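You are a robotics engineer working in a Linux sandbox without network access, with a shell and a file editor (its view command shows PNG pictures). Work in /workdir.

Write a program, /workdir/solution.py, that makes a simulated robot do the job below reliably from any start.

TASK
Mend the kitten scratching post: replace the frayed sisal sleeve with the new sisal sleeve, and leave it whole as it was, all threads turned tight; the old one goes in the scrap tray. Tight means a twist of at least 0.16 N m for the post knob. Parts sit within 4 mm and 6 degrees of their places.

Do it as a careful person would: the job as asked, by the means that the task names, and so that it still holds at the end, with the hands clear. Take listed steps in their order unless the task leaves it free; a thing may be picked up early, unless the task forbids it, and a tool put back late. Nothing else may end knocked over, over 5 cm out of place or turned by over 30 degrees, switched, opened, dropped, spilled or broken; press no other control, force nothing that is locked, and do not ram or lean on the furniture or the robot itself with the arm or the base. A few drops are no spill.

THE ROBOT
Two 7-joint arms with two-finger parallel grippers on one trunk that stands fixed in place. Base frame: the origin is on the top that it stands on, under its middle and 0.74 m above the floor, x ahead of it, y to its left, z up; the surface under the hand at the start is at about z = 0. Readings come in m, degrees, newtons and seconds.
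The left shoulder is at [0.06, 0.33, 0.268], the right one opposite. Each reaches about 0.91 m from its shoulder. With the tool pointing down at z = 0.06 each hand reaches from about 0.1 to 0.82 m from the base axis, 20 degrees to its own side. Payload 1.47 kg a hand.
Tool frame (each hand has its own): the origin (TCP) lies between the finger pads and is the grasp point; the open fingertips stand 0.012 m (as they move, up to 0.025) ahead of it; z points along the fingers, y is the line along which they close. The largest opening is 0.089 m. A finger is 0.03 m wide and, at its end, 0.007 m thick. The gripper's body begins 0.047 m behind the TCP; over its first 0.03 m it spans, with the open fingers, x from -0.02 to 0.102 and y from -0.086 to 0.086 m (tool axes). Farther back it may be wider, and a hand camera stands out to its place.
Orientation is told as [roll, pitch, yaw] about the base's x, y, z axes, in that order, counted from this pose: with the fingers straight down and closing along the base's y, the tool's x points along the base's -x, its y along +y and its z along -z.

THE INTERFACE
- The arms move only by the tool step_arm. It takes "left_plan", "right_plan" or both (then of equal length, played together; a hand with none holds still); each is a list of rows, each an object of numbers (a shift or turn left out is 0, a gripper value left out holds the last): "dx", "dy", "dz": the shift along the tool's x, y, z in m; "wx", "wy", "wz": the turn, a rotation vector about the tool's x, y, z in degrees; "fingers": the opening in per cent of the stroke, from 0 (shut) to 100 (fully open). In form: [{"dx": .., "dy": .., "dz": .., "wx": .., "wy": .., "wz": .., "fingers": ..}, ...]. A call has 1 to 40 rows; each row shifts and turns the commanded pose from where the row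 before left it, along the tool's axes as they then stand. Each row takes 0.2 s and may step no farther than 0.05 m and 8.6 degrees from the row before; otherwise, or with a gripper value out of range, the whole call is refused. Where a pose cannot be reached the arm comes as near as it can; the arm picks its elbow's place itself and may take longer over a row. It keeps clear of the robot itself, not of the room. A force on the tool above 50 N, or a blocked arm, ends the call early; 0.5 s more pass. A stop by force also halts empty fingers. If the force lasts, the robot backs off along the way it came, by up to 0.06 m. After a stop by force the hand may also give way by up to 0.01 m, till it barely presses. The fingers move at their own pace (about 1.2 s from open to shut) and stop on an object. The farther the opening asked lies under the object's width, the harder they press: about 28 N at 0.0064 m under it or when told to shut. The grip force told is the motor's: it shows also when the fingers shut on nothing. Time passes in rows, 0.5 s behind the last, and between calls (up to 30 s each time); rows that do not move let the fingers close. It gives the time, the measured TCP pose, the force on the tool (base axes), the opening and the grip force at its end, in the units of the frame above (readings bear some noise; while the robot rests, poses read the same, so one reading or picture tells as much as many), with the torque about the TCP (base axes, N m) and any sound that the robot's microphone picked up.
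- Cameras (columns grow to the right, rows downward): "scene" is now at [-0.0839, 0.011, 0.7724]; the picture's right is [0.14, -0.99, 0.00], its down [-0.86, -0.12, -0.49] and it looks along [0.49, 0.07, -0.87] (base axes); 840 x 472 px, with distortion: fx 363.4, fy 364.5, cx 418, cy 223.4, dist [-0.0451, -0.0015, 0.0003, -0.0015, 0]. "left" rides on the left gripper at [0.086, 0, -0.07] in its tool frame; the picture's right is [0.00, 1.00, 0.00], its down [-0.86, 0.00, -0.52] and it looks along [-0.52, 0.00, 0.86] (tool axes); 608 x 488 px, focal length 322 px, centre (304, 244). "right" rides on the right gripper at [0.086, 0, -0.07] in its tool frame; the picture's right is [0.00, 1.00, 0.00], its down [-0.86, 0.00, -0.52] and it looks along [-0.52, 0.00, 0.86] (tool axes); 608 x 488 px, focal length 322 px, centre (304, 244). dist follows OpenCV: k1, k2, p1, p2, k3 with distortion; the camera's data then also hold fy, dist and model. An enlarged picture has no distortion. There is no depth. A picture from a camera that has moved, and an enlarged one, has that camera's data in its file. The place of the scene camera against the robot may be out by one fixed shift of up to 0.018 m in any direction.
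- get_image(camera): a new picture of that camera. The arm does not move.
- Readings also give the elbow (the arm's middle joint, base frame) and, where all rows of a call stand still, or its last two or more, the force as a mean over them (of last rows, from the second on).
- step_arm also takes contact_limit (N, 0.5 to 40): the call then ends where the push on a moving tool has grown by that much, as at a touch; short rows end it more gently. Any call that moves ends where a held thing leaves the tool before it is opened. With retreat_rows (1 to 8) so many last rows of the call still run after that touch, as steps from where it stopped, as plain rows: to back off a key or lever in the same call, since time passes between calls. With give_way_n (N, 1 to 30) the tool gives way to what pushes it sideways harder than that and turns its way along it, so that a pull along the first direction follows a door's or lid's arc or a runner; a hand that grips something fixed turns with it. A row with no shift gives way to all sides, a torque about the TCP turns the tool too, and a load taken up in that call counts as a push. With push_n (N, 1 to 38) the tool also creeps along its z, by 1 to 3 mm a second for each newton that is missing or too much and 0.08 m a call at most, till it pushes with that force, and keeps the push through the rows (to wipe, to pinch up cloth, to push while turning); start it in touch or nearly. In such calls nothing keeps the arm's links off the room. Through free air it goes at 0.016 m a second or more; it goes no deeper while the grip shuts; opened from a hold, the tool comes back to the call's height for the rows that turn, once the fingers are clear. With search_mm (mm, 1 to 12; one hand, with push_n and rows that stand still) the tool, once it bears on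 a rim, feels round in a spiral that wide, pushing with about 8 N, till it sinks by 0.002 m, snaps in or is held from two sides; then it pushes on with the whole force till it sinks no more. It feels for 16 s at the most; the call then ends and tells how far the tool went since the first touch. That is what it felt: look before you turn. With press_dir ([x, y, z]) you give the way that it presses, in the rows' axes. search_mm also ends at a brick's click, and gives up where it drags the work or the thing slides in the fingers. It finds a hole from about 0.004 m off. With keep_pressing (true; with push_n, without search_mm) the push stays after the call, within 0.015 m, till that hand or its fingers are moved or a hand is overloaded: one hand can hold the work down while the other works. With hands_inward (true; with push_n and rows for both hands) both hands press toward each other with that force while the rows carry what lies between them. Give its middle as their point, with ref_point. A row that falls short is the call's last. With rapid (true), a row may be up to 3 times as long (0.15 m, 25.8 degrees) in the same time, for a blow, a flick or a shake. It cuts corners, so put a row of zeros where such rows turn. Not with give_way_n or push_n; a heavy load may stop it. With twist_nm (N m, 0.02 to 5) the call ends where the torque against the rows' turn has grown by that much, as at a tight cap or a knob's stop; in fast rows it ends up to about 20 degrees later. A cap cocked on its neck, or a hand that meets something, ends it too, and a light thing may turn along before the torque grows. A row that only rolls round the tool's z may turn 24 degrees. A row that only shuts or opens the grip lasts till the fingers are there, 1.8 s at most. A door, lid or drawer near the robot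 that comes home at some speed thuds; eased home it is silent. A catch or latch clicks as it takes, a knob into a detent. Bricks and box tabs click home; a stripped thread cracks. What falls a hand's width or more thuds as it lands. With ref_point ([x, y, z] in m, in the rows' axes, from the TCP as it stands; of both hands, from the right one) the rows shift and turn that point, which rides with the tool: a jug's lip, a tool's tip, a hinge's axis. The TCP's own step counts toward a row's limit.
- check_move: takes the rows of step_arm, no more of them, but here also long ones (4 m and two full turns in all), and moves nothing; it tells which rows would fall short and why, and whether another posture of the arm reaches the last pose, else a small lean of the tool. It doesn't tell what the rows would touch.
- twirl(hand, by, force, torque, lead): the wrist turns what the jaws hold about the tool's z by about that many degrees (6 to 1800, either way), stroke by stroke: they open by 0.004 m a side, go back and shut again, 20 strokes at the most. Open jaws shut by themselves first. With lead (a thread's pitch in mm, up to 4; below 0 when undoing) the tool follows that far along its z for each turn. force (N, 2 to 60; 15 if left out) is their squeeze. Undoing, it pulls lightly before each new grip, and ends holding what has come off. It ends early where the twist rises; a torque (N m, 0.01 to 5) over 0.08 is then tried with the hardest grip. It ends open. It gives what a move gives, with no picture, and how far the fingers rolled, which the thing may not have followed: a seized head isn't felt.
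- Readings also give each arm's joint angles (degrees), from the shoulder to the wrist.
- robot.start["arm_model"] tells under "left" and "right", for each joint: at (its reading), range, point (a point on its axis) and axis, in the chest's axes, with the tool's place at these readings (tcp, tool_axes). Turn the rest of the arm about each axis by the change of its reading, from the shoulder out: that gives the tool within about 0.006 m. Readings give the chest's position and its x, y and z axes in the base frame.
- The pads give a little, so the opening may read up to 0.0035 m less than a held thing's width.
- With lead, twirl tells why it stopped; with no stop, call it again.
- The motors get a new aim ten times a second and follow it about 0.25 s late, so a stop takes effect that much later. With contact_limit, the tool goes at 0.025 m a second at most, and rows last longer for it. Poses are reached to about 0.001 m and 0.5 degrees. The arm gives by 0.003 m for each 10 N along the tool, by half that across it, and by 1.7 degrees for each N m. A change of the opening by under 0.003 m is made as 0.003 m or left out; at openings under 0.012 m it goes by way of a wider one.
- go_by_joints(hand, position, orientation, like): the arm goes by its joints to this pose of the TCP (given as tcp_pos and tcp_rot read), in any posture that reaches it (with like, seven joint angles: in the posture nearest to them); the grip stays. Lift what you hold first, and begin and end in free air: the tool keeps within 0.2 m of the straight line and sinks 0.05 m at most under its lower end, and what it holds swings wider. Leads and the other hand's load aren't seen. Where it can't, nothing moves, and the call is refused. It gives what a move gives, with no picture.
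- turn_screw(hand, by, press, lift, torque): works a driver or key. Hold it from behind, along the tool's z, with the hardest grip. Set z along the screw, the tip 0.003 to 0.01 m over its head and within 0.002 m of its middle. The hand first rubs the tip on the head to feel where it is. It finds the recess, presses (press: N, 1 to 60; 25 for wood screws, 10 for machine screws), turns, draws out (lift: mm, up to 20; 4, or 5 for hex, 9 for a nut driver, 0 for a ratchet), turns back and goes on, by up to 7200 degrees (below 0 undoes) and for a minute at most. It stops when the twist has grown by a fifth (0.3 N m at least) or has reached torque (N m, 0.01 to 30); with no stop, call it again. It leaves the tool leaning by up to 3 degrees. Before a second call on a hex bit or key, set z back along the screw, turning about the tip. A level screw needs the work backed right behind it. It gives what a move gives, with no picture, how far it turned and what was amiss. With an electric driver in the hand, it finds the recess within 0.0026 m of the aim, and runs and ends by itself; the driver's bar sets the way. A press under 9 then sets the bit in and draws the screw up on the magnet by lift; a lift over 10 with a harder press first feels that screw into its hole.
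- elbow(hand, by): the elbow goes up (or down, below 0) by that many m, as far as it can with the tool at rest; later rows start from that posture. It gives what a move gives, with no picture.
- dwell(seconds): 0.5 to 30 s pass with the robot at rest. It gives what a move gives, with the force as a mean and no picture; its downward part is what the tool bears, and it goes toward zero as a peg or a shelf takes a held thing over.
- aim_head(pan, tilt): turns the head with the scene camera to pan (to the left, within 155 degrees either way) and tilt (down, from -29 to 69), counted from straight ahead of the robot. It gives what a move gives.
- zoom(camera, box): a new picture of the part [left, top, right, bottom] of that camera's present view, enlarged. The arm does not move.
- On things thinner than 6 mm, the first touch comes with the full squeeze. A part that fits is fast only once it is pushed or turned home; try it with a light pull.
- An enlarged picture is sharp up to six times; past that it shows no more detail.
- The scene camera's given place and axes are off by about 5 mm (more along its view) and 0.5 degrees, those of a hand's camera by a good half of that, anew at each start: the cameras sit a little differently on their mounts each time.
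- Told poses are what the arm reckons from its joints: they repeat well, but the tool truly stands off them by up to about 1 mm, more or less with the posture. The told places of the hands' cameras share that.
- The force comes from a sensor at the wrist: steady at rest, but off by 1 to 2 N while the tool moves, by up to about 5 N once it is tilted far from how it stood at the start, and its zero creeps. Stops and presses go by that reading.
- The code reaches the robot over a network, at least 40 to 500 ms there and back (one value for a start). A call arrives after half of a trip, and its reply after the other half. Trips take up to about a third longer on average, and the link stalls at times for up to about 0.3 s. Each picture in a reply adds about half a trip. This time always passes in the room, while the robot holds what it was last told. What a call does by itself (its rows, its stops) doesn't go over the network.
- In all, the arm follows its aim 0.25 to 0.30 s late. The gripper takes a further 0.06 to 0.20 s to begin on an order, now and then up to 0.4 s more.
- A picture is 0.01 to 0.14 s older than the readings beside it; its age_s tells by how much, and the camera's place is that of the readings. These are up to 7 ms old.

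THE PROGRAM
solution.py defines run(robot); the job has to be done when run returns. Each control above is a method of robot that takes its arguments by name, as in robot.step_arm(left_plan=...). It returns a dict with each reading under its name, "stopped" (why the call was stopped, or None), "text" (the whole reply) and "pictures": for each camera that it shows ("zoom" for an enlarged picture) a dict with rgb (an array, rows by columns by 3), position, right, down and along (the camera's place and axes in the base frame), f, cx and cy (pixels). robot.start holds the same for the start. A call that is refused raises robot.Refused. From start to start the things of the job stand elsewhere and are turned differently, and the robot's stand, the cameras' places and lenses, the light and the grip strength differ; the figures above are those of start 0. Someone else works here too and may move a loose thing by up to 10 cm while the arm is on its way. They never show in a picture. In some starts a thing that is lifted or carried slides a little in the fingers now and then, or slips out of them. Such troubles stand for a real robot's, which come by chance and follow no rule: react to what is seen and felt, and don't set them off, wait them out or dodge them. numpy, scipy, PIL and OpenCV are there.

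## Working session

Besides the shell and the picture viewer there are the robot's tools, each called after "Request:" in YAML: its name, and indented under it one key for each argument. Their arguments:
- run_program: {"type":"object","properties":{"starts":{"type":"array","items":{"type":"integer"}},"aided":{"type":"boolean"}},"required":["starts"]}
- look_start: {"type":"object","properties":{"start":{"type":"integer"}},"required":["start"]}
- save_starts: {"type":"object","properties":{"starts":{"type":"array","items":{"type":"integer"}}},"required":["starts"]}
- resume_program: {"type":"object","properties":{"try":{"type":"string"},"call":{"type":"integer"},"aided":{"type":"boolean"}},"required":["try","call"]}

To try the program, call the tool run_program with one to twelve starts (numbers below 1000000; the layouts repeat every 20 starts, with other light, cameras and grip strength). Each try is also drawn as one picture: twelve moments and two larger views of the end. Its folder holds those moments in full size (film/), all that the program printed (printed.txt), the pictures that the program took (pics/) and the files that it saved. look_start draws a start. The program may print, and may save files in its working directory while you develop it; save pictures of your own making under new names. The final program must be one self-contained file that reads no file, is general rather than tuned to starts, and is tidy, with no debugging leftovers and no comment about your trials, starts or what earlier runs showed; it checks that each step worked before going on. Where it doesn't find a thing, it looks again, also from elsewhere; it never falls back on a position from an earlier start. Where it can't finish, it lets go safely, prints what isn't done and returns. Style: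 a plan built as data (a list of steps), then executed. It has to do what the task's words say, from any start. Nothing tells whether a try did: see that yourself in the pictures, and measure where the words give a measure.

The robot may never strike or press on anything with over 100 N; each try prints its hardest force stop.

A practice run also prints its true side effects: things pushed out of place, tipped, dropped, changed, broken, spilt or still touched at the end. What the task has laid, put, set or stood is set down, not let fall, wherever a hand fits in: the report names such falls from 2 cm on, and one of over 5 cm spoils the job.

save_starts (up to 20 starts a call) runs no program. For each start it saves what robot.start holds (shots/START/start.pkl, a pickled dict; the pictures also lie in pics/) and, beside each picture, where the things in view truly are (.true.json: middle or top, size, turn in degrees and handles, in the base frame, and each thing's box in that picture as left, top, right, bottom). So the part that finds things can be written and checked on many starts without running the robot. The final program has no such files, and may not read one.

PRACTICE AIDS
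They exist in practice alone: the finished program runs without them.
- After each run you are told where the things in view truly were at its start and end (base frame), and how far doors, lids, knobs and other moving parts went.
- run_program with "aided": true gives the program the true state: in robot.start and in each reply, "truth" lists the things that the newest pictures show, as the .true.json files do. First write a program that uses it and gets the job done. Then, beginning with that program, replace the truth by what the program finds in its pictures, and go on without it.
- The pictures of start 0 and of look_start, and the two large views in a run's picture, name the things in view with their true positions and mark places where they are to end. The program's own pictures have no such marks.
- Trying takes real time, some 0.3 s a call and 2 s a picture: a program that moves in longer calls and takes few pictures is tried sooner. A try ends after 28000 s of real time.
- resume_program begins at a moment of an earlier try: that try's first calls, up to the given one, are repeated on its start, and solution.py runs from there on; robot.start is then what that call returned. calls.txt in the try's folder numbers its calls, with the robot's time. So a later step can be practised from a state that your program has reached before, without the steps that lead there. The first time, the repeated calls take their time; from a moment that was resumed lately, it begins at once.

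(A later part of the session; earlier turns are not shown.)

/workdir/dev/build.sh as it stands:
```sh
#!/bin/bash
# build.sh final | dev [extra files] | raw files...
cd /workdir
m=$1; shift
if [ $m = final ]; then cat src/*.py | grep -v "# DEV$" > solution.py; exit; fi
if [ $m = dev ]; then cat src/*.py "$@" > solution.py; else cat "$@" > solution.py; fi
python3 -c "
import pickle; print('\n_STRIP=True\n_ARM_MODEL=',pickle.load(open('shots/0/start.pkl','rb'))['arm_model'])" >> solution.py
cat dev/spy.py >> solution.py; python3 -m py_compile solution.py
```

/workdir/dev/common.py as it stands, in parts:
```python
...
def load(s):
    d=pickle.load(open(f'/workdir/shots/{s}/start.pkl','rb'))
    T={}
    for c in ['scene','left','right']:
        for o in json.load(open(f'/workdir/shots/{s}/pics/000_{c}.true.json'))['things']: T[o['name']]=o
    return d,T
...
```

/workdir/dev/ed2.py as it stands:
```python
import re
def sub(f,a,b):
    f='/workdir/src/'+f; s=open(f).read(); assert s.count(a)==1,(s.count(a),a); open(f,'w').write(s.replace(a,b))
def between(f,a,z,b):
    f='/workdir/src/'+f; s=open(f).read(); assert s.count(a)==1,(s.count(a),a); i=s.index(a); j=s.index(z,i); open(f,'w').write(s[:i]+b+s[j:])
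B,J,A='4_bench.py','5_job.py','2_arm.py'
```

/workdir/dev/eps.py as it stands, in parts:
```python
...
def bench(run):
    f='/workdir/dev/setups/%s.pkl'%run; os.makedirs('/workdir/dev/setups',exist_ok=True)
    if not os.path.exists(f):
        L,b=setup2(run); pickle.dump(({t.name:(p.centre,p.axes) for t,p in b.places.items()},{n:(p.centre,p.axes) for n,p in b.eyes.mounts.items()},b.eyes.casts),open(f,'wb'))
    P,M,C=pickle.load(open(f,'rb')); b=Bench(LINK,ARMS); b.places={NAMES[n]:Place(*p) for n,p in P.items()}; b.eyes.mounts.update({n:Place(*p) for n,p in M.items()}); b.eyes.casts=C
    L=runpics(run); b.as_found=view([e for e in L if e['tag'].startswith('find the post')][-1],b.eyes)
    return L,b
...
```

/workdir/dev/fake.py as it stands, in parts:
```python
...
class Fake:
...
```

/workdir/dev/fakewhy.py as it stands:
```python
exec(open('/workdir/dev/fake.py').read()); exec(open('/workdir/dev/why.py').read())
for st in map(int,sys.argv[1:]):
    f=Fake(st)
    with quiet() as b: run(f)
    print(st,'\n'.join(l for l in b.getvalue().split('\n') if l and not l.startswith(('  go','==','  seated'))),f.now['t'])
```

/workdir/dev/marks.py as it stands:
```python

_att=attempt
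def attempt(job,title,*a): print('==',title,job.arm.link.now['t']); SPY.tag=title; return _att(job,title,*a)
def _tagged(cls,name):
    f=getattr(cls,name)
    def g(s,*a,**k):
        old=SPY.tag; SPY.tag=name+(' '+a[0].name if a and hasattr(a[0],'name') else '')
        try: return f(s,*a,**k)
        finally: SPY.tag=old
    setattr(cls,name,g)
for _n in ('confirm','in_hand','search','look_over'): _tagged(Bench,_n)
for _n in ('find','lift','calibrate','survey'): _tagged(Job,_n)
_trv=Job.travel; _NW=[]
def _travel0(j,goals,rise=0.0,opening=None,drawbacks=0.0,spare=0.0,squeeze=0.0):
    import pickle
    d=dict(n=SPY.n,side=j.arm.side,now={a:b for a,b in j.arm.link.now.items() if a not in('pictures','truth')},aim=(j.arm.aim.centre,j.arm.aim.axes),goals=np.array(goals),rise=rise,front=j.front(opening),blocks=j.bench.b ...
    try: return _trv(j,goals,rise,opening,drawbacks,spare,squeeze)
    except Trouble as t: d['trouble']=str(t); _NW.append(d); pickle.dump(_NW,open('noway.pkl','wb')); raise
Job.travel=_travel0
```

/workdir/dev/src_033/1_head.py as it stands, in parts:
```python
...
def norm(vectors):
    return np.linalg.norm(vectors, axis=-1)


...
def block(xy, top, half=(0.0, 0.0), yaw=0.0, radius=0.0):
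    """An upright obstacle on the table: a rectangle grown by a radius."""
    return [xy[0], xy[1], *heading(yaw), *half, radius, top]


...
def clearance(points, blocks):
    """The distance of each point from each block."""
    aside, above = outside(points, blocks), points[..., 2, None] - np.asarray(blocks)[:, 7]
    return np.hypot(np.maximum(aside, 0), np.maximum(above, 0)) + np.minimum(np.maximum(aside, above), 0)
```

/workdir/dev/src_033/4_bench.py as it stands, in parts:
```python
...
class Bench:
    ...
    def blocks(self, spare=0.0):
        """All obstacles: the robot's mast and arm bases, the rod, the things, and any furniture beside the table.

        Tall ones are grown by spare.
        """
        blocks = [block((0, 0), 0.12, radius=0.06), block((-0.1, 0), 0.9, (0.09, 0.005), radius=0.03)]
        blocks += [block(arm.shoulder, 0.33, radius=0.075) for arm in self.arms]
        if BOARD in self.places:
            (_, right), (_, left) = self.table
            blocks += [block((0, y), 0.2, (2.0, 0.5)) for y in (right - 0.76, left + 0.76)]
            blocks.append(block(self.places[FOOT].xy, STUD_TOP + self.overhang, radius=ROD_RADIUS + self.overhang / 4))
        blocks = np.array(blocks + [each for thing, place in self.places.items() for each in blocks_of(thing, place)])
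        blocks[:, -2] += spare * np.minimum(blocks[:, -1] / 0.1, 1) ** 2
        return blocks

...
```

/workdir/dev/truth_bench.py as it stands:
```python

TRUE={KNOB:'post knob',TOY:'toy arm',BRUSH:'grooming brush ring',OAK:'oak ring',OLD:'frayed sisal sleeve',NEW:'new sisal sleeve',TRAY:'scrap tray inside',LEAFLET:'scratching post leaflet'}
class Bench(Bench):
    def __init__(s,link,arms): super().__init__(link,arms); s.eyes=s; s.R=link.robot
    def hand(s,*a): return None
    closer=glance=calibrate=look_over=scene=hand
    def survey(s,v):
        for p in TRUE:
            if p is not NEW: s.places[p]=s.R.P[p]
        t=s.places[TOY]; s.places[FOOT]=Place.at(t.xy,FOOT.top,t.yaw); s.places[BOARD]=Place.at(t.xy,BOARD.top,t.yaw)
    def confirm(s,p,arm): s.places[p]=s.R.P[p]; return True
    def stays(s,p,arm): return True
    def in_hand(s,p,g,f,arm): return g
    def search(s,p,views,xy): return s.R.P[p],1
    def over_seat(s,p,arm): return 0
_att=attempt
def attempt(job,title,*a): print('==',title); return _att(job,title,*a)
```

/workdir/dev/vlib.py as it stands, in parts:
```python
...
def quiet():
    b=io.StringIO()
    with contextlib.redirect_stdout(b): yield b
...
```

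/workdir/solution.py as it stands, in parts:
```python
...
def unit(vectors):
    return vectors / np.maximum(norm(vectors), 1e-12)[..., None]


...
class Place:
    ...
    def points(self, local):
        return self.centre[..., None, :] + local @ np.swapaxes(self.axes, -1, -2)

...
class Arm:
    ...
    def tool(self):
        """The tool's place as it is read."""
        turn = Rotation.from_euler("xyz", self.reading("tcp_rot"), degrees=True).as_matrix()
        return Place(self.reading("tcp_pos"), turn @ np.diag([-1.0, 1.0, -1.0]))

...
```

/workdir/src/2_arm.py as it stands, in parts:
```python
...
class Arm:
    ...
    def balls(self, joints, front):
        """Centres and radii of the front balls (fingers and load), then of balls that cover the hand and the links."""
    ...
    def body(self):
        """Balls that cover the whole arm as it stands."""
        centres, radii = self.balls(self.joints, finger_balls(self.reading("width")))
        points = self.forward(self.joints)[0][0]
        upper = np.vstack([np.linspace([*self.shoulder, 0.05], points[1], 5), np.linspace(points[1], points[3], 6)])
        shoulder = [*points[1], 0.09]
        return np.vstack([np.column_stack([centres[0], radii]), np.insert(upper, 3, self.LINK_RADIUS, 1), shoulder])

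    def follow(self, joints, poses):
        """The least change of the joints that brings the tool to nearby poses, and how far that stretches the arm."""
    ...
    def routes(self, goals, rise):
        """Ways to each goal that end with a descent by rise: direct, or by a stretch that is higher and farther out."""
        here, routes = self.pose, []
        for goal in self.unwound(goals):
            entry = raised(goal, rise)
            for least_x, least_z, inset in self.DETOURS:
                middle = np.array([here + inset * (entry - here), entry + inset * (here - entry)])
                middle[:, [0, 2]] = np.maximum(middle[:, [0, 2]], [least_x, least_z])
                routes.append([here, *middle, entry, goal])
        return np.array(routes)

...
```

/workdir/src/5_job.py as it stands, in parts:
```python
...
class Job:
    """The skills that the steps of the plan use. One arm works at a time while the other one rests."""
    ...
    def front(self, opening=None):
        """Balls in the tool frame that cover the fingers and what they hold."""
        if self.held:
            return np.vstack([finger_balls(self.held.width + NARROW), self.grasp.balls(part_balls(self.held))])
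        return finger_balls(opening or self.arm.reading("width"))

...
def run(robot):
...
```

```bash
cat /tmp/fa /tmp/fb; ps aux --sort=-%cpu | head -5 | cut -c1-200
```

```text
0   NOROUTE right [0.29, 0.07, 0.31, 270.0, -0.0] q [-28. -23.  75. 107.  23.  80. -48.] nfront 10
     [0.42, 0.3, 0.03, 270.0, 0.0] var 5 ball 5 0.0007 joint 8 -6
     [0.42, 0.3, 0.03, 240.0, 0.0] var 5 ball 23 0.0011 joint 8 -6
unscrew the post knob and lay it aside: the right arm has no clear way
  NOROUTE right [0.29, 0.07, 0.31, 270.0, -0.0] q [-28. -23.  75. 107.  23.  80. -48.] nfront 10
     [0.42, 0.3, 0.03, 270.0, 0.0] var 5 ball 5 0.0007 joint 8 -6
     [0.42, 0.3, 0.03, 240.0, 0.0] var 5 ball 23 0.0011 joint 8 -6
  NOROUTE right [0.29, 0.07, 0.31, 270.0, -0.0] q [-31. -28.  75. 106.  27.  82. -51.] nfront 10
     [0.42, 0.3, 0.03, 360.0, 0.0] var 5 ball 23 0.0031 joint 8 -6
     [0.42, 0.3, 0.03, 330.0, 0.0] var 5 ball 23 0.0021 joint 8 -6
unscrew the post knob and lay it aside: the right arm has no clear way
  NOROUTE right [0.29, 0.07, 0.31, 270.0, -0.0] q [-31. -28.  75. 106.  27.  82. -51.] nfront 10
     [0.42, 0.3, 0.03, 360.0, 0.0] var 5 ball 23 0.0031 joint 8 -6
     [0.42, 0.3, 0.03, 330.0, 0.0] var 5 ball 23 0.0021 joint 8 -6
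  NOROUTE right [0.29, 0.07, 0.31, 270.0, -0.0] q [-33. -31.  75. 106.  30.  84. -54.] nfront 10
     [0.42, 0.3, 0.03, 390.0, 0.0] var 5 ball 23 0.0023 joint 8 -6
     [0.42, 0.3, 0.03, 360.0, 0.0] var 5 ball 23 0.001 joint 8 -6
unscrew the post knob and lay it aside: the right arm has no clear way
  NOROUTE right [0.29, 0.07, 0.31, 270.0, -0.0] q [-33. -31.  75. 106.  30.  84. -54.] nfront 10
     [0.42, 0.3, 0.03, 390.0, 0.0] var 5 ball 23 0.0023 joint 8 -6
     [0.42, 0.3, 0.03, 360.0, 0.0] var 5 ball 23 0.001 joint 8 -6
  NOROUTE right [0.29, 0.07, 0.31, 270.0, -0.0] q [-35. -35.  74. 106.  34.  86. -57.] nfront 10
     [0.29, -0.24, 0.03, 210.0, 0.0] var 2 ball 6 -0.0065 joint 4 8
     [0.29, -0.24, 0.03, 210.0, 0.0] var 3 ball 6 -0.0065 joint 4 8
unscrew the post knob and lay it aside: the right arm has no clear way
  NOROUTE right [0.29, 0.07, 0.31, 270.0, -0.0] q [-35. -35.  74. 106.  34.  86. -57.] nfront 10
     [0.29, -0.24, 0.03, 210.0, 0.0] var 2 ball 6 -0.0065 joint 4 8
     [0.29, -0.24, 0.03, 210.0, 0.0] var 3 ball 6 -0.0065 joint 4 8
  NOROUTE right [0.29, 0.07, 0.31, 270.0, -0.0] q [-36. -38.  74. 105.  36.  87. -58.] nfront 10
     [0.29, -0.24, 0.03, 210.0, 0.0] var 2 ball 6 -0.0065 joint 4 9
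     [0.29, -0.24, 0.03, 210.0, 0.0] var 4 ball 6 -0.0065 joint 4 9
unscrew the post knob and lay it aside: the right arm has no clear way
  NOROUTE right [0.29, 0.07, 0.31, 270.0, -0.0] q [-36. -38.  74. 105.  36.  87. -58.] nfront 10
     [0.29, -0.24, 0.03, 210.0, 0.0] var 2 ball 6 -0.0065 joint 4 9
     [0.29, -0.24, 0.03, 210.0, 0.0] var 4 ball 6 -0.0065 joint 4 9
The scratching post is mended. 413.8
1   NOROUTE right [0.29, 0.07, 0.31, 270.0, -0.0] q [-31. -27.  75. 106.  26.  82. -51.] nfront 10
     [0.42, 0.3, 0.03, 330.0, 0.0] var 5 ball 23 0.0023 joint 8 -6
     [0.42, 0.3, 0.03, 390.0, 0.0] var 5 ball 23 0.0042 joint 8 -6
unscrew the post knob and lay it aside: the right arm has no clear way
  NOROUTE right [0.29, 0.07, 0.31, 270.0, -0.0] q [-31. -27.  75. 106.  26.  82. -51.] nfront 10
     [0.42, 0.3, 0.03, 330.0, 0.0] var 5 ball 23 0.0023 joint 8 -6
     [0.42, 0.3, 0.03, 390.0, 0.0] var 5 ball 23 0.0042 joint 8 -6
  NOROUTE right [0.29, 0.07, 0.31, 270.0, -0.0] q [-29. -25.  75. 107.  24.  81. -49.] nfront 10
     [0.42, 0.3, 0.03, 270.0, 0.0] var 5 ball 5 0.0008 joint 8 -6
     [0.42, 0.3, 0.03, 330.0, 0.0] var 5 ball 23 0.0031 joint 8 -6
unscrew the post knob and lay it aside: the right arm has no clear way
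  NOROUTE right [0.29, 0.07, 0.31, 270.0, -0.0] q [-29. -25.  75. 107.  24.  81. -49.] nfront 10
     [0.42, 0.3, 0.03, 270.0, 0.0] var 5 ball 5 0.0008 joint 8 -6
     [0.42, 0.3, 0.03, 330.0, 0.0] var 5 ball 23 0.0031 joint 8 -6
  NOROUTE right [0.29, 0.07, 0.31, 270.0, -0.0] q [-30. -27.  75. 107.  26.  82. -51.] nfront 10
     [0.42, 0.3, 0.03, 270.0, 0.0] var 5 ball 23 0.0001 joint 8 -6
     [0.42, 0.3, 0.03, 330.0, 0.0] var 5 ball 23 0.0024 joint 8 -6
unscrew the post knob and lay it aside: the right arm has no clear way
  NOROUTE right [0.29, 0.07, 0.31, 270.0, -0.0] q [-30. -27.  75. 107.  26.  82. -51.] nfront 10
     [0.42, 0.3, 0.03, 270.0, 0.0] var 5 ball 23 0.0001 joint 8 -6
     [0.42, 0.3, 0.03, 330.0, 0.0] var 5 ball 23 0.0024 joint 8 -6
  NOROUTE right [0.29, 0.07, 0.31, 270.0, -0.0] q [-30. -26.  75. 107.  26.  82. -51.] nfront 10
     [0.42, 0.3, 0.03, 270.0, 0.0] var 5 ball 23 0.0002 joint 8 -6
     [0.42, 0.3, 0.03, 330.0, 0.0] var 5 ball 23 0.0025 joint 8 -6
unscrew the post knob and lay it aside: the right arm has no clear way
  NOROUTE right [0.29, 0.07, 0.31, 270.0, -0.0] q [-30. -26.  75. 107.  26.  82. -51.] nfront 10
     [0.42, 0.3, 0.03, 270.0, 0.0] var 5 ball 23 0.0002 joint 8 -6
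     [0.42, 0.3, 0.03, 330.0, 0.0] var 5 ball 23 0.0025 joint 8 -6
  NOROUTE right [0.29, 0.07, 0.31, 270.0, -0.0] q [-33. -31.  75. 106.  30.  83. -54.] nfront 10
     [0.42, 0.3, 0.03, 390.0, 0.0] var 5 ball 23 0.0026 joint 8 -6
     [0.42, 0.3, 0.03, 360.0, 0.0] var 5 ball 23 0.0013 joint 8 -6
unscrew the post knob and lay it aside: the right arm has no clear way
  NOROUTE right [0.29, 0.07, 0.31, 270.0, -0.0] q [-33. -31.  75. 106.  30.  83. -54.] nfront 10
     [0.42, 0.3, 0.03, 390.0, 0.0] var 5 ball 23 0.0026 joint 8 -6
     [0.42, 0.3, 0.03, 360.0, 0.0] var 5 ball 23 0.0013 joint 8 -6
  NOROUTE right [0.29, 0.07, 0.31, 270.0, -0.0] q [-35. -34.  75. 106.  33.  85. -56.] nfront 10
     [0.42, 0.3, 0.03, 390.0, 0.0] var 5 ball 23 0.0003 joint 8 -6
     [0.29, -0.24, 0.03, 210.0, 0.0] var 3 ball 6 -0.0064 joint 4 8
unscrew the post knob and lay it aside: the right arm has no clear way
  NOROUTE right [0.29, 0.07, 0.31, 270.0, -0.0] q [-35. -34.  75. 106.  33.  85. -56.] nfront 10
     [0.42, 0.3, 0.03, 390.0, 0.0] var 5 ball 23 0.0003 joint 8 -6
     [0.29, -0.24, 0.03, 210.0, 0.0] var 3 ball 6 -0.0064 joint 4 8
  NOROUTE right [0.29, 0.07, 0.31, 270.0, -0.0] q [-37. -38.  74. 105.  37.  88. -59.] nfront 10
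     [0.29, -0.24, 0.03, 210.0, 0.0] var 4 ball 6 -0.0064 joint 4 9
     [0.29, -0.24, 0.03, 210.0, 0.0] var 2 ball 23 -0.0071 joint 4 9
unscrew the post knob and lay it aside: the right arm has no clear way
  NOROUTE right [0.29, 0.07, 0.31, 270.0, -0.0] q [-37. -38.  74. 105.  37.  88. -59.] nfront 10
     [0.29, -0.24, 0.03, 210.0, 0.0] var 4 ball 6 -0.0064 joint 4 9
     [0.29, -0.24, 0.03, 210.0, 0.0] var 2 ball 23 -0.0071 joint 4 9
Not done: unscrew the post knob and lay it aside; lay the toy arm aside; lay the brush ring aside; lay the oak ring aside; lay the frayed sleeve in the scrap tray; take what has fallen on the foot off it; put the new sleeve on; put the oak ring back; put the brush ring back; put the toy arm back; screw the post knob on tight; take the hands clear 188.8
2 The scratching post is mended. 300.8
3   NOROUTE right [0.24, 0.17, 0.33, 160.22, 0.0] q [ 17.  21.  66.  87. -19.  85. 103.] nfront 9
     [0.24, 0.17, 0.33, 340.22, 0.0] var 4 ball 20 -0.0158 joint 8 39
     [0.24, 0.17, 0.33, 340.22, 0.0] var 1 ball 20 -0.016 joint 8 39
  NOROUTE right [0.24, 0.17, 0.33, 160.22, 0.0] q [ 17.  21.  66.  87. -19.  85. 103.] nfront 9
     [0.24, 0.17, 0.44, 340.22, 0.0] var 3 ball 20 -0.001 joint 8 7
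     [0.24, 0.17, 0.44, 340.22, 0.0] var 5 ball 20 0.0253 joint 8 -4
  NOROUTE right [0.24, 0.17, 0.31, 270.0, -0.0] q [ 35.  13.  41.  91.  -9.  79. -14.] nfront 10
     [0.37, 0.21, 0.03, 420.0, 0.0] var 2 ball 21 -0.0251 joint 8 4
     [0.37, 0.21, 0.03, 420.0, 0.0] var 4 ball 21 -0.0258 joint 7 14
unscrew the post knob and lay it aside: the right arm has no clear way
  NOROUTE right [0.24, 0.17, 0.31, 270.0, -0.0] q [ 35.  13.  41.  91.  -9.  79. -14.] nfront 10
     [0.37, 0.21, 0.03, 420.0, 0.0] var 2 ball 21 -0.0251 joint 8 4
     [0.37, 0.21, 0.03, 420.0, 0.0] var 4 ball 21 -0.0258 joint 7 14
  NOROUTE right [0.24, 0.17, 0.31, 270.0, -0.0] q [ 39.  12.  35.  91.  -7.  79. -15.] nfront 10
     [0.38, 0.44, 0.03, 90.0, 0.0] var 1 ball 9 -0.0228 joint 8 -6
     [0.38, 0.44, 0.03, 90.0, 0.0] var 4 ball 1 -0.0265 joint 8 -6
unscrew the post knob and lay it aside: the right arm has no clear way
  NOROUTE right [0.24, 0.17, 0.31, 270.0, -0.0] q [ 39.  12.  35.  91.  -7.  79. -15.] nfront 10
     [0.38, 0.44, 0.03, 90.0, 0.0] var 1 ball 9 -0.0228 joint 8 -6
     [0.38, 0.44, 0.03, 90.0, 0.0] var 4 ball 1 -0.0265 joint 8 -6
  NOROUTE right [0.24, 0.17, 0.31, 270.0, -0.0] q [ 36.  13.  39.  91.  -8.  79. -14.] nfront 10
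     [0.37, 0.21, 0.03, 420.0, 0.0] var 2 ball 21 -0.0287 joint 8 4
     [0.37, 0.21, 0.03, 420.0, 0.0] var 4 ball 21 -0.0293 joint 7 13
unscrew the post knob and lay it aside: the right arm has no clear way
  NOROUTE right [0.24, 0.17, 0.31, 270.0, -0.0] q [ 36.  13.  39.  91.  -8.  79. -14.] nfront 10
     [0.37, 0.21, 0.03, 420.0, 0.0] var 2 ball 21 -0.0287 joint 8 4
     [0.37, 0.21, 0.03, 420.0, 0.0] var 4 ball 21 -0.0293 joint 7 13
  NOROUTE right [0.24, 0.17, 0.31, 270.0, -0.0] q [ 34.  13.  42.  91.  -9.  79. -13.] nfront 10
     [0.37, 0.21, 0.03, 420.0, 0.0] var 2 ball 21 -0.0231 joint 8 4
     [0.37, 0.21, 0.03, 420.0, 0.0] var 4 ball 21 -0.0239 joint 7 14
unscrew the post knob and lay it aside: the right arm has no clear way
  NOROUTE right [0.24, 0.17, 0.31, 270.0, -0.0] q [ 34.  13.  42.  91.  -9.  79. -13.] nfront 10
     [0.37, 0.21, 0.03, 420.0, 0.0] var 2 ball 21 -0.0231 joint 8 4
     [0.37, 0.21, 0.03, 420.0, 0.0] var 4 ball 21 -0.0239 joint 7 14
  NOROUTE right [0.24, 0.17, 0.31, 270.0, -0.0] q [ 30.  14.  46.  91. -10.  79. -13.] nfront 10
     [0.37, 0.21, 0.03, 420.0, 0.0] var 2 ball 21 -0.0157 joint 8 4
     [0.37, 0.21, 0.03, 420.0, 0.0] var 4 ball 21 -0.0166 joint 7 16
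unscrew the post knob and lay it aside: the right arm has no clear way
  NOROUTE right [0.24, 0.17, 0.31, 270.0, -0.0] q [ 30.  14.  46.  91. -10.  79. -13.] nfront 10
     [0.37, 0.21, 0.03, 420.0, 0.0] var 2 ball 21 -0.0157 joint 8 4
     [0.37, 0.21, 0.03, 420.0, 0.0] var 4 ball 21 -0.0166 joint 7 16
  NOROUTE right [0.24, 0.17, 0.31, 270.0, -0.0] q [ 27.  15.  50.  91. -12.  80. -12.] nfront 10
     [0.27, -0.22, 0.03, 30.0, 0.0] var 2 ball 21 -0.0093 joint 4 5
     [0.37, 0.21, 0.03, 420.0, 0.0] var 2 ball 19 -0.0102 joint 8 4
unscrew the post knob and lay it aside: the right arm has no clear way
  NOROUTE right [0.24, 0.17, 0.31, 270.0, -0.0] q [ 27.  15.  50.  91. -12.  80. -12.] nfront 10
     [0.27, -0.22, 0.03, 30.0, 0.0] var 2 ball 21 -0.0093 joint 4 5
     [0.37, 0.21, 0.03, 420.0, 0.0] var 2 ball 19 -0.0102 joint 8 4
The scratching post is mended.10   NOROUTE right [0.29, 0.07, 0.31, 270.0, -0.0] q [-29. -25.  75. 107.  24.  81. -49.] nfront 10
     [0.42, 0.32, 0.03, 330.0, 0.0] var 5 ball 23 0.003 joint 8 -6
     [0.42, 0.32, 0.03, 210.0, 0.0] var 5 ball 23 -0.0015 joint 8 -6
unscrew the post knob and lay it aside: the right arm has no clear way
  NOROUTE right [0.29, 0.07, 0.31, 270.0, -0.0] q [-29. -25.  75. 107.  24.  81. -49.] nfront 10
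     [0.42, 0.32, 0.03, 330.0, 0.0] var 5 ball 23 0.003 joint 8 -6
     [0.42, 0.32, 0.03, 210.0, 0.0] var 5 ball 23 -0.0015 joint 8 -6
  NOROUTE right [0.29, 0.07, 0.31, 270.0, -0.0] q [-32. -29.  75. 106.  28.  83. -52.] nfront 10
     [0.42, 0.32, 0.03, 330.0, 0.0] var 5 ball 23 0.0005 joint 8 -6
     [0.42, 0.32, 0.03, 270.0, 0.0] var 5 ball 5 -0.0022 joint 8 -6
unscrew the post knob and lay it aside: the right arm has no clear way
  NOROUTE right [0.29, 0.07, 0.31, 270.0, -0.0] q [-32. -29.  75. 106.  28.  83. -52.] nfront 10
     [0.42, 0.32, 0.03, 330.0, 0.0] var 5 ball 23 0.0005 joint 8 -6
     [0.42, 0.32, 0.03, 270.0, 0.0] var 5 ball 5 -0.0022 joint 8 -6
  NOROUTE right [0.29, 0.07, 0.31, 270.0, -0.0] q [-34. -32.  75. 106.  31.  84. -55.] nfront 10
     [0.29, -0.24, 0.03, 210.0, 0.0] var 4 ball 6 -0.0066 joint 4 8
     [0.29, -0.24, 0.03, 210.0, 0.0] var 5 ball 6 -0.0066 joint 4 8
unscrew the post knob and lay it aside: the right arm has no clear way
  NOROUTE right [0.29, 0.07, 0.31, 270.0, -0.0] q [-34. -32.  75. 106.  31.  84. -55.] nfront 10
     [0.29, -0.24, 0.03, 210.0, 0.0] var 4 ball 6 -0.0066 joint 4 8
     [0.29, -0.24, 0.03, 210.0, 0.0] var 5 ball 6 -0.0066 joint 4 8
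  NOROUTE right [0.29, 0.07, 0.31, 270.0, -0.0] q [-34. -33.  75. 106.  32.  85. -55.] nfront 10
     [0.29, -0.24, 0.03, 210.0, 0.0] var 3 ball 6 -0.0066 joint 4 8
     [0.29, -0.24, 0.03, 210.0, 0.0] var 4 ball 6 -0.0066 joint 4 8
unscrew the post knob and lay it aside: the right arm has no clear way
  NOROUTE right [0.29, 0.07, 0.31, 270.0, -0.0] q [-34. -33.  75. 106.  32.  85. -55.] nfront 10
     [0.29, -0.24, 0.03, 210.0, 0.0] var 3 ball 6 -0.0066 joint 4 8
     [0.29, -0.24, 0.03, 210.0, 0.0] var 4 ball 6 -0.0066 joint 4 8
  NOROUTE right [0.29, 0.07, 0.31, 270.0, -0.0] q [-35. -35.  75. 106.  33.  86. -56.] nfront 10
     [0.29, -0.24, 0.03, 210.0, 0.0] var 2 ball 6 -0.0066 joint 4 8
     [0.29, -0.24, 0.03, 210.0, 0.0] var 3 ball 6 -0.0066 joint 4 8
unscrew the post knob and lay it aside: the right arm has no clear way
  NOROUTE right [0.29, 0.07, 0.31, 270.0, -0.0] q [-35. -35.  75. 106.  33.  86. -56.] nfront 10
     [0.29, -0.24, 0.03, 210.0, 0.0] var 2 ball 6 -0.0066 joint 4 8
     [0.29, -0.24, 0.03, 210.0, 0.0] var 3 ball 6 -0.0066 joint 4 8
  NOROUTE right [0.29, 0.07, 0.31, 270.0, -0.0] q [-38. -41.  73. 105.  39.  89. -60.] nfront 10
     [0.29, -0.24, 0.03, 240.0, 0.0] var 5 ball 21 -0.0054 joint 4 8
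     [0.29, -0.24, 0.03, 210.0, 0.0] var 4 ball 23 -0.0073 joint 4 9
unscrew the post knob and lay it aside: the right arm has no clear way
  NOROUTE right [0.29, 0.07, 0.31, 270.0, -0.0] q [-38. -41.  73. 105.  39.  89. -60.] nfront 10
     [0.29, -0.24, 0.03, 240.0, 0.0] var 5 ball 21 -0.0054 joint 4 8
     [0.29, -0.24, 0.03, 210.0, 0.0] var 4 ball 23 -0.0073 joint 4 9
The scratching post is mended. 442.6
11   NOROUTE right [0.29, 0.07, 0.31, 270.0, -0.0] q [-27. -22.  75. 107.  22.  80. -47.] nfront 10
     [0.47, 0.27, 0.03, 300.0, 0.0] var 3 ball 23 0.0001 joint 8 -6
     [0.47, 0.27, 0.03, 330.0, 0.0] var 3 ball 23 0.0012 joint 8 -6
unscrew the post knob and lay it aside: the right arm has no clear way
  NOROUTE right [0.29, 0.07, 0.31, 270.0, -0.0] q [-27. -22.  75. 107.  22.  80. -47.] nfront 10
     [0.47, 0.27, 0.03, 300.0, 0.0] var 3 ball 23 0.0001 joint 8 -6
     [0.47, 0.27, 0.03, 330.0, 0.0] var 3 ball 23 0.0012 joint 8 -6
  NOROUTE right [0.29, 0.07, 0.31, 270.0, -0.0] q [-33. -30.  75. 106.  29.  83. -53.] nfront 10
     [0.47, 0.27, 0.03, 330.0, 0.0] var 5 ball 23 0.0028 joint 8 -6
     [0.47, 0.27, 0.03, 300.0, 0.0] var 5 ball 23 0.0015 joint 8 -6
unscrew the post knob and lay it aside: the right arm has no clear way
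  NOROUTE right [0.29, 0.07, 0.31, 270.0, -0.0] q [-33. -30.  75. 106.  29.  83. -53.] nfront 10
     [0.47, 0.27, 0.03, 330.0, 0.0] var 5 ball 23 0.0028 joint 8 -6
     [0.47, 0.27, 0.03, 300.0, 0.0] var 5 ball 23 0.0015 joint 8 -6
  NOROUTE right [0.29, 0.07, 0.31, 270.0, -0.0] q [-34. -33.  75. 106.  32.  85. -55.] nfront 10
     [0.47, 0.27, 0.03, 330.0, 0.0] var 5 ball 23 0.0007 joint 8 -6
     [0.29, -0.24, 0.03, 210.0, 0.0] var 3 ball 6 -0.0065 joint 4 8
unscrew the post knob and lay it aside: the right arm has no clear way
  NOROUTE right [0.29, 0.07, 0.31, 270.0, -0.0] q [-34. -33.  75. 106.  32.  85. -55.] nfront 10
     [0.47, 0.27, 0.03, 330.0, 0.0] var 5 ball 23 0.0007 joint 8 -6
     [0.29, -0.24, 0.03, 210.0, 0.0] var 3 ball 6 -0.0065 joint 4 8
  NOROUTE right [0.29, 0.07, 0.31, 270.0, -0.0] q [-33. -32.  75. 106.  31.  84. -54.] nfront 10
     [0.47, 0.27, 0.03, 330.0, 0.0] var 5 ball 23 0.0017 joint 8 -6
     [0.47, 0.27, 0.03, 300.0, 0.0] var 5 ball 23 0.0004 joint 8 -6
unscrew the post knob and lay it aside: the right arm has no clear way
  NOROUTE right [0.29, 0.07, 0.31, 270.0, -0.0] q [-33. -32.  75. 106.  31.  84. -54.] nfront 10
     [0.47, 0.27, 0.03, 330.0, 0.0] var 5 ball 23 0.0017 joint 8 -6
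     [0.47, 0.27, 0.03, 300.0, 0.0] var 5 ball 23 0.0004 joint 8 -6
  NOROUTE right [0.29, 0.07, 0.31, 270.0, -0.0] q [-36. -37.  74. 106.  36.  87. -58.] nfront 10
     [0.29, -0.24, 0.03, 210.0, 0.0] var 2 ball 6 -0.0065 joint 4 9
     [0.29, -0.24, 0.03, 210.0, 0.0] var 4 ball 6 -0.0065 joint 4 9
unscrew the post knob and lay it aside: the right arm has no clear way
  NOROUTE right [0.29, 0.07, 0.31, 270.0, -0.0] q [-36. -37.  74. 106.  36.  87. -58.] nfront 10
     [0.29, -0.24, 0.03, 210.0, 0.0] var 2 ball 6 -0.0065 joint 4 9
     [0.29, -0.24, 0.03, 210.0, 0.0] var 4 ball 6 -0.0065 joint 4 9
  NOROUTE right [0.29, 0.07, 0.31, 270.0, -0.0] q [-37. -40.  74. 105.  38.  88. -60.] nfront 10
     [0.29, -0.24, 0.03, 210.0, 0.0] var 4 ball 6 -0.0065 joint 4 9
     [0.29, -0.24, 0.03, 240.0, 0.0] var 5 ball 21 -0.0079 joint 4 8
unscrew the post knob and lay it aside: the right arm has no clear way
  NOROUTE right [0.29, 0.07, 0.31, 270.0, -0.0] q [-37. -40.  74. 105.  38.  88. -60.] nfront 10
     [0.29, -0.24, 0.03, 210.0, 0.0] var 4 ball 6 -0.0065 joint 4 9
     [0.29, -0.24, 0.03, 240.0, 0.0] var 5 ball 21 -0.0079 joint 4 8
  NOROUTE right [0.29, 0.07, 0.31, 270.0, -0.0] q [-37. -38.  74. 105.  36.  87. -58.] nfront 10
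     [0.29, -0.24, 0.03, 210.0, 0.0] var 2 ball 6 -0.0065 joint 4 9
     [0.29, -0.24, 0.03, 210.0, 0.0] var 4 ball 6 -0.0065 joint 4 9
unscrew the post knob and lay it aside: the right arm has no clear way
  NOROUTE right [0.29, 0.07, 0.31, 270.0, -0.0] q [-37. -38.  74. 105.  36.  87. -58.] nfront 10
     [0.29, -0.24, 0.03, 210.0, 0.0] var 2 ball 6 -0.0065 joint 4 9
     [0.29, -0.24, 0.03, 210.0, 0.0] var 4 ball 6 -0.0065 joint 4 9
Not done: unscrew the post knob and lay it aside; lay the toy arm aside; lay the brush ring aside; lay the oak ring aside; lay the frayed sleeve in the scrap tray; take what has fallen on the foot off it; put the new sleeve on; put the oak ring back; put the brush ring back; put the toy arm back; screw the post knob on tight; take the hands clear 201.4
12   NOROUTE right [0.29, 0.07, 0.31, 90.0, 0.0] q [ 14.  -5.  44. 107.   4.  76. 147.] nfront 16
     [0.6, -0.28, 0.03, 30.0, 0.0] var 3 ball 27 -0.0106 joint 7 8
     [0.6, -0.28, 0.03, 30.0, 0.0] var 5 ball 27 -0.0107 joint 7 8
lay the toy arm aside: the right arm has no clear way
  NOROUTE right [0.29, 0.07, 0.31, 90.0, 0.0] q [ 14.  -5.  44. 107.   4.  76. 147.] nfront 16
     [0.6, -0.28, 0.03, 30.0, 0.0] var 3 ball 27 -0.0106 joint 7 8
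     [0.6, -0.28, 0.03, 30.0, 0.0] var 5 ball 27 -0.0107 joint 7 8
  NOROUTE right [0.29, 0.07, 0.31, 270.0, -0.0] q [ 51.  -4.   9. 107.   1.  76. -30.] nfront 16
     [0.6, -0.28, 0.03, 330.0, 0.0] var 2 ball 27 -0.0094 joint 7 16
     [0.6, -0.28, 0.03, 330.0, 0.0] var 1 ball 27 -0.0098 joint 7 16
lay the toy arm aside: the right arm has no clear way
  NOROUTE right [0.29, 0.07, 0.31, 270.0, -0.0] q [ 51.  -4.   9. 107.   1.  76. -30.] nfront 16
     [0.6, -0.28, 0.03, 330.0, 0.0] var 2 ball 27 -0.0094 joint 7 16
     [0.6, -0.28, 0.03, 330.0, 0.0] var 1 ball 27 -0.0098 joint 7 16
  NOROUTE right [0.29, 0.07, 0.31, 270.0, -0.0] q [ 39.  -4.  20. 107.   1.  76. -31.] nfront 16
     [0.6, -0.27, 0.03, 330.0, 0.0] var 2 ball 27 -0.0116 joint 7 23
     [0.6, -0.27, 0.03, 300.0, 0.0] var 2 ball 27 -0.0117 joint 6 30
lay the toy arm aside: the right arm has no clear way
  NOROUTE right [0.29, 0.07, 0.31, 270.0, -0.0] q [ 39.  -4.  20. 107.   1.  76. -31.] nfront 16
     [0.6, -0.27, 0.03, 330.0, 0.0] var 2 ball 27 -0.0116 joint 7 23
     [0.6, -0.27, 0.03, 300.0, 0.0] var 2 ball 27 -0.0117 joint 6 30
  NOROUTE right [0.29, 0.07, 0.31, 270.0, -0.0] q [ 29.  -4.  30. 107.   2.  76. -32.] nfront 16
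     [0.6, -0.27, 0.03, 30.0, 0.0] var 2 ball 27 -0.0116 joint 7 11
     [0.6, -0.27, 0.03, 60.0, 0.0] var 2 ball 27 -0.0117 joint 6 30
lay the toy arm aside: the right arm has no clear way
  NOROUTE right [0.29, 0.07, 0.31, 270.0, -0.0] q [ 29.  -4.  30. 107.   2.  76. -32.] nfront 16
     [0.6, -0.27, 0.03, 30.0, 0.0] var 2 ball 27 -0.0116 joint 7 11
     [0.6, -0.27, 0.03, 60.0, 0.0] var 2 ball 27 -0.0117 joint 6 30
  NOROUTE right [0.29, 0.07, 0.31, 270.0, -0.0] q [ 22.  -4.  36. 107.   3.  76. -32.] nfront 16
     [0.6, -0.27, 0.03, 30.0, 0.0] var 2 ball 27 -0.0106 joint 7 8
     [0.6, -0.27, 0.03, 60.0, 0.0] var 2 ball 27 -0.0108 joint 6 31
lay the toy arm aside: the right arm has no clear way
  NOROUTE right [0.29, 0.07, 0.31, 270.0, -0.0] q [ 22.  -4.  36. 107.   3.  76. -32.] nfront 16
     [0.6, -0.27, 0.03, 30.0, 0.0] var 2 ball 27 -0.0106 joint 7 8
     [0.6, -0.27, 0.03, 60.0, 0.0] var 2 ball 27 -0.0108 joint 6 31
  NOROUTE right [0.29, 0.07, 0.31, 270.0, -0.0] q [ 20.  -5.  39. 107.   3.  76. -32.] nfront 16
     [0.6, -0.27, 0.03, 30.0, 0.0] var 2 ball 27 -0.0099 joint 7 6
     [0.6, -0.27, 0.03, 60.0, 0.0] var 2 ball 27 -0.0102 joint 6 31
lay the toy arm aside: the right arm has no clear way
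  NOROUTE right [0.29, 0.07, 0.31, 270.0, -0.0] q [ 20.  -5.  39. 107.   3.  76. -32.] nfront 16
     [0.6, -0.27, 0.03, 30.0, 0.0] var 2 ball 27 -0.0099 joint 7 6
     [0.6, -0.27, 0.03, 60.0, 0.0] var 2 ball 27 -0.0102 joint 6 31
The scratching post is mended.USER       PID %CPU %MEM    VSZ   RSS TTY      STAT START   TIME COMMAND
root      1901  0.5  0.0      0     0 ?        I    Jan03   2:40 [kdamond.0]
```

```bash
cd /workdir && pkill -f fakewhy; cat dev/why.py | cut -c1-250; cat > /tmp/k.py <<'EOF'
exec(open('/workdir/dev/fake.py').read())
class Stop(Exception): pass
_t=Job.travel
def tr(j,goals,rise=0.0,opening=None,drawbacks=0.0,spare=0.0,squeeze=0.0):
    try: return _t(j,goals,rise,opening,drawbacks,spare,squeeze)
    except NoWay:
        if not j.held: raise
        a=j.arm; B=j.bench.blocks(spare); O=j.other.body(); fr=j.front(opening); out=[]
        R=a.routes(goals,rise)
        for r in R[1:6*60:6*5]:
            q=a.joints; st=a.pose; G=[];M=[]
            for e in r:
                for s in np.linspace(0,1,15):
                    q,_=a.follow(q,(st+s*(e-st))[None]); c,rad=a.balls(q,fr)
                    G.append(np.column_stack([clearance(c[0],B),(norm(c[0][:,None]-O[:,:3])-O[:,3]).min(1)])[len(fr):]-rad[len(fr):,None]); M.append(np.degrees(np.minimum(q-a.limits[:,0],a.limits[:,1]-q))[0])
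                st=e
            G=np.min(G,0); i,k=np.unravel_index(G.argmin(),G.shape); M=np.min(M,0)
            out.append((np.round(r[-1],2).tolist(),'ball',int(i),round(G.min(),3),'other' if k==len(B) else np.round(B[k],2).tolist(),int(M.argmin()),round(M.min())))
        raise Stop(out)
Job.travel=tr
try:
    with quiet(): run(Fake(int(sys.argv[1])))
except Stop as e:
    for l in e.args[0]: print(*l)
EOF
export OMP_NUM_THREADS=1; python3 /tmp/k.py 1 & python3 /tmp/k.py 12 > /tmp/o2; wait; cat /tmp/o2
```

```text
# dev: explain why no route was found
import sys as _sys
ALL=os.environ.get("ALL")
_reh=Arm.rehearse
def _rehearse(self,routes,front,blocks,other=None,squeeze=0.):
    L={}
    def prof(fr,ev,arg):
        if ev=='return' and fr.f_code is _reh.__code__: L.update(fr.f_locals)
    c=_reh(self,routes,front,blocks,other,squeeze)
    if (other or ALL) and not np.isfinite(c).any():
        _sys.setprofile(prof); _reh(self,routes,front,blocks,other,squeeze); _sys.setprofile(None)
        g=L['gap']-np.minimum(.002,L['gaps'][0]-.002); m=L['margin']-np.minimum(4,L['margins'][0]-1)
        bad=np.maximum(-g.min(1),0)*1000+np.maximum(-m.min(1),0)
        print('  NOROUTE',self.side,np.round(self.pose,2).tolist(),'q',np.round(np.degrees(self.joints[0])),'nfront',len(front))
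        for i in np.argsort(bad)[:2]: print('    ',np.round(routes[i,-1],2).tolist(),'var',i%len(self.DETOURS),'ball',g[i].argmin(),round(g[i].min(),4),'joint',m[i].argmin()+1,round(m[i].min()))
    return c
Arm.rehearse=_rehearse
[0.42, 0.08, 0.03, 360.0, 0.0] ball 11 -0.075 [0.62, 0.11, -0.12, -0.99, 0.21, 0.07, 0.02, 0.11] 6 17
[0.42, 0.08, 0.03, 150.0, 0.0] ball 11 -0.085 [0.64, 0.11, -0.12, -0.99, 0.21, 0.04, 0.02, 0.21] 1 51
[0.42, 0.08, 0.03, 300.0, 0.0] ball 11 -0.08 [0.62, 0.11, -0.12, -0.99, 0.21, 0.07, 0.02, 0.12] 5 46
[0.42, 0.15, 0.03, 90.0, 0.0] ball 13 -0.071 [-0.1, 0.0, 1.0, 0.0, 0.09, 0.0, 0.04, 0.9] 1 40
[0.42, 0.15, 0.03, 240.0, 0.0] ball 11 -0.078 [0.63, 0.11, -0.12, -0.99, 0.21, 0.06, 0.02, 0.16] 2 53
[0.42, 0.23, 0.03, 390.0, 0.0] ball 11 -0.042 [0.62, 0.11, -0.12, -0.99, 0.21, 0.06, 0.02, 0.13] 6 4
[0.42, 0.23, 0.03, 180.0, 0.0] ball 13 -0.053 [-0.1, 0.0, 1.0, 0.0, 0.09, 0.0, 0.04, 0.9] 1 44
[0.42, 0.23, 0.03, 330.0, 0.0] ball 11 -0.048 [0.63, 0.11, -0.12, -0.99, 0.21, 0.06, 0.02, 0.16] 2 39
[0.42, 0.0, 0.03, 120.0, 0.0] ball 11 -0.099 [0.64, 0.11, -0.12, -0.99, 0.21, 0.04, 0.02, 0.21] 1 49
[0.42, 0.0, 0.03, 270.0, 0.0] ball 11 -0.088 [0.62, 0.11, -0.12, -0.99, 0.21, 0.07, 0.02, 0.11] 5 42
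[0.42, 0.3, 0.03, 60.0, 0.0] ball 13 -0.063 [-0.1, 0.0, 1.0, 0.0, 0.09, 0.0, 0.04, 0.9] 6 1
[0.42, 0.3, 0.03, 210.0, 0.0] ball 13 -0.048 [-0.1, 0.0, 1.0, 0.0, 0.09, 0.0, 0.04, 0.9] 3 16
[0.42, 0.08, 0.03, 360.0, 0.0] ball 11 -0.096 [0.59, 0.07, 0.0, -1.0, 0.21, 0.07, 0.02, 0.12] 6 18
[0.42, 0.08, 0.03, 150.0, 0.0] ball 11 -0.11 [0.61, 0.07, 0.0, -1.0, 0.21, 0.04, 0.02, 0.21] 1 53
[0.42, 0.08, 0.03, 300.0, 0.0] ball 11 -0.1 [0.59, 0.07, 0.0, -1.0, 0.21, 0.06, 0.02, 0.13] 2 45
[0.42, 0.0, 0.03, 90.0, 0.0] ball 11 -0.107 [0.62, 0.07, 0.0, -1.0, 0.21, 0.04, 0.02, 0.24] 1 46
[0.42, 0.0, 0.03, 240.0, 0.0] ball 11 -0.1 [0.59, 0.07, 0.0, -1.0, 0.21, 0.06, 0.02, 0.13] 5 43
[0.42, 0.15, 0.03, 390.0, 0.0] ball 11 -0.092 [0.59, 0.07, 0.0, -1.0, 0.21, 0.06, 0.02, 0.13] 6 -3
[0.42, 0.15, 0.03, 180.0, 0.0] ball 11 -0.103 [0.61, 0.07, 0.0, -1.0, 0.21, 0.04, 0.02, 0.21] 1 52
[0.42, 0.15, 0.03, 330.0, 0.0] ball 11 -0.098 [0.6, 0.07, 0.0, -1.0, 0.21, 0.06, 0.02, 0.16] 2 40
[0.42, -0.07, 0.03, 120.0, 0.0] ball 11 -0.105 [0.61, 0.07, 0.0, -1.0, 0.21, 0.04, 0.02, 0.21] 3 53
[0.42, -0.07, 0.03, 270.0, 0.0] ball 11 -0.087 [0.58, 0.07, 0.0, -1.0, 0.21, 0.07, 0.01, 0.09] 5 33
[0.29, -0.24, 0.03, 60.0, 0.0] ball 13 -0.069 [-0.1, 0.0, 1.0, 0.0, 0.09, 0.0, 0.04, 0.9] 3 15
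[0.29, -0.24, 0.03, 210.0, 0.0] ball 11 -0.018 [0.29, -0.2, 1.0, 0.0, 0.09, 0.0, 0.01, 0.04] 3 11
```

```bash
cd /workdir && python3 - <<'EOF'
import pickle,numpy as np
for st in (0,1,2,16):
  for h in('left','right'):
    m=pickle.load(open(f'/workdir/shots/{st}/start.pkl','rb'))['arm_model'][h]; P=np.array(m['point']); X=np.array(m['axis'])
    back=X[4]*np.sign(X[4]@(P[3]-P[5]))
    print(st,h,np.sign([X[3]@np.cross(back,P[5]-P[3]),X[4]@back,X[5]@np.cross(P[6]-P[5],m['tool_axes'][2])]),np.round([np.linalg.norm(P[2]-P[1]),np.linalg.norm(P[4]-P[5]),np.linalg.norm(P[6]-P[5])],3))
EOF
cat > /tmp/e.py <<'EOF'
exec(open('/workdir/dev/ed2.py').read())
between(A,'        hand = np.vstack([front, self.HAND])','        centres = np.concatenate','''        hand, elbow, wrist = np.vstack([front, self.HAND]), points[:, 3], points[:, 5]
        back = axes[:, 4] * np.sign((axes[:, 4] * (elbow - wrist)).sum(1, keepdims=True))
        elbow_side, wrist_side = unit(np.cross(back, wrist - elbow)), unit(np.cross(tool.centre - wrist, tool.axis))
        links = [wrist + along * back + aside * wrist_side for along, aside in self.FOREARM]
        links += [elbow + aside * elbow_side for aside in self.ELBOW] + [0.3 * points[:, 1] + 0.7 * points[:, 2]]
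''')
EOF
python3 /tmp/e.py && bash dev/build.sh final && python3 -m py_compile solution.py; awk 'length>120' solution.py
cat > dev/fakeall.sh <<'EOF'
export OMP_NUM_THREADS=1; cd /workdir
(python3 dev/fakewhy.py 0 1 2 3 4 5 6 7 8 9 > /tmp/fa &  python3 dev/fakewhy.py 10 11 12 13 14 15 16 17 18 19 > /tmp/fb; wait); cat /tmp/fa /tmp/fb | sed 's/The scratching post is mended./ok/' | cut -c1-150 | paste -s -d'|' | cut -c1-2500
EOF
bash dev/fakeall.sh
```

```text
0 left [1. 1. 1.] [0.293 0.    0.123]
0 right [ 1. -1.  1.] [0.293 0.    0.123]
1 left [1. 1. 1.] [0.293 0.    0.123]
1 right [ 1. -1.  1.] [0.293 0.    0.123]
2 left [1. 1. 1.] [0.293 0.    0.123]
2 right [ 1. -1.  1.] [0.293 0.    0.123]
16 left [1. 1. 1.] [0.293 0.    0.123]
16 right [ 1. -1.  1.] [0.293 0.    0.123]
0 ok 331.2|1 ok 297.6|2 ok 336.6|3   untwist|  untwist|ok 304.8|4 ok 324.8|5 ok 320.6|6 ok 326.4|7   untwist|ok 307.8|8   untwist|ok 328.0|9   untwist|ok 304.6|10 ok 329.4|11 ok 305.0|12 ok 324.2|13 ok 300.4|14   NOROUTE left [0.29, 0.02, 0.42, 198.0, 65.0] q [ 69.  13. -52.  90.  55. 133.  50.] nfront 13|     [0.24, -0.16, 0.04, 162.0, -25.0] var 2 ball 9 -0.0059 joint 6 10|     [0.34, -0.17, 0.04, 9.0, -25.0] var 2 ball 9 -0.002 joint 8 -4|lay the frayed sleeve in the scrap tray: the left arm has no clear way|  NOROUTE left [0.43, 0.27, 0.21, 234.0, 65.0] q [ 110.  -40. -114.  110.   15.   93.   54.] nfront 13|     [0.24, -0.16, 0.04, 162.0, -25.0] var 2 ball 6 -0.0019 joint 6 11|     [0.24, -0.17, 0.04, 171.0, -25.0] var 2 ball 24 -0.0068 joint 6 18|lay the frayed sleeve in the scrap tray: the left arm has no clear way|  untwist|ok 375.0|15 ok 299.8|16   untwist|ok 329.2|17 ok 317.6|18 ok 326.2|19 ok 308.6
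```

```bash
cd /workdir && cat > /tmp/e.py <<'EOF'
exec(open('/workdir/dev/ed2.py').read())
sub(A,'''                middle[:, [0, 2]] = np.maximum(middle[:, [0, 2]], [least_x, least_z])
''','''                middle[:, 0] = np.maximum(middle[:, 0], least_x)
                middle[:, 2] = np.maximum(middle[:, 2], [max(here[2], least_z), max(entry[2], least_z)])
''')
EOF
python3 /tmp/e.py && bash dev/build.sh final; bash dev/fakeall.sh
```

```text
0   NOROUTE right [0.4, -0.3, 0.1, 180.0, 0.0] q [-67. -35.  74. 150.  45.  51. -29.] nfront 16|     [0.29, 0.07, 0.25, 270.0, -0.0] var 0 ball 29 -0.0013 joint 4 27|     [0.29, 0.07, 0.25, 270.0, -0.0] var 4 ball 29 -0.0077 joint 4 27|put the toy arm back: the right arm has no clear way|ok 331.6|1 ok 292.8|2 ok 322.4|3   untwist|ok 310.6|4 ok 309.6|5 ok 295.2|6 ok 338.4|7   untwist|ok 302.8|8 ok 326.0|9 ok 294.6|10 ok 333.0|11 ok 296.0|12   untwist|ok 324.4|13   untwist|ok 309.6|14 ok 304.0|15 ok 288.2|16   untwist|ok 323.0|17 ok 325.4|18 ok 332.4|19 ok 304.2
```

```bash
cd /workdir && cat > /tmp/e.py <<'EOF'
exec(open('/workdir/dev/ed2.py').read())
sub(B,'block((-0.1, 0), 0.9, (0.09, 0.005), radius=0.03)','block((-0.1, 0), 0.9, (0.1, 0.015))')
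EOF
python3 /tmp/e.py && bash dev/build.sh dev dev/marks.py && OMP_NUM_THREADS=1 python3 dev/fakewhy.py 0 | cut -c1-150
```

```text
0 The scratching post is mended. 312.0
```

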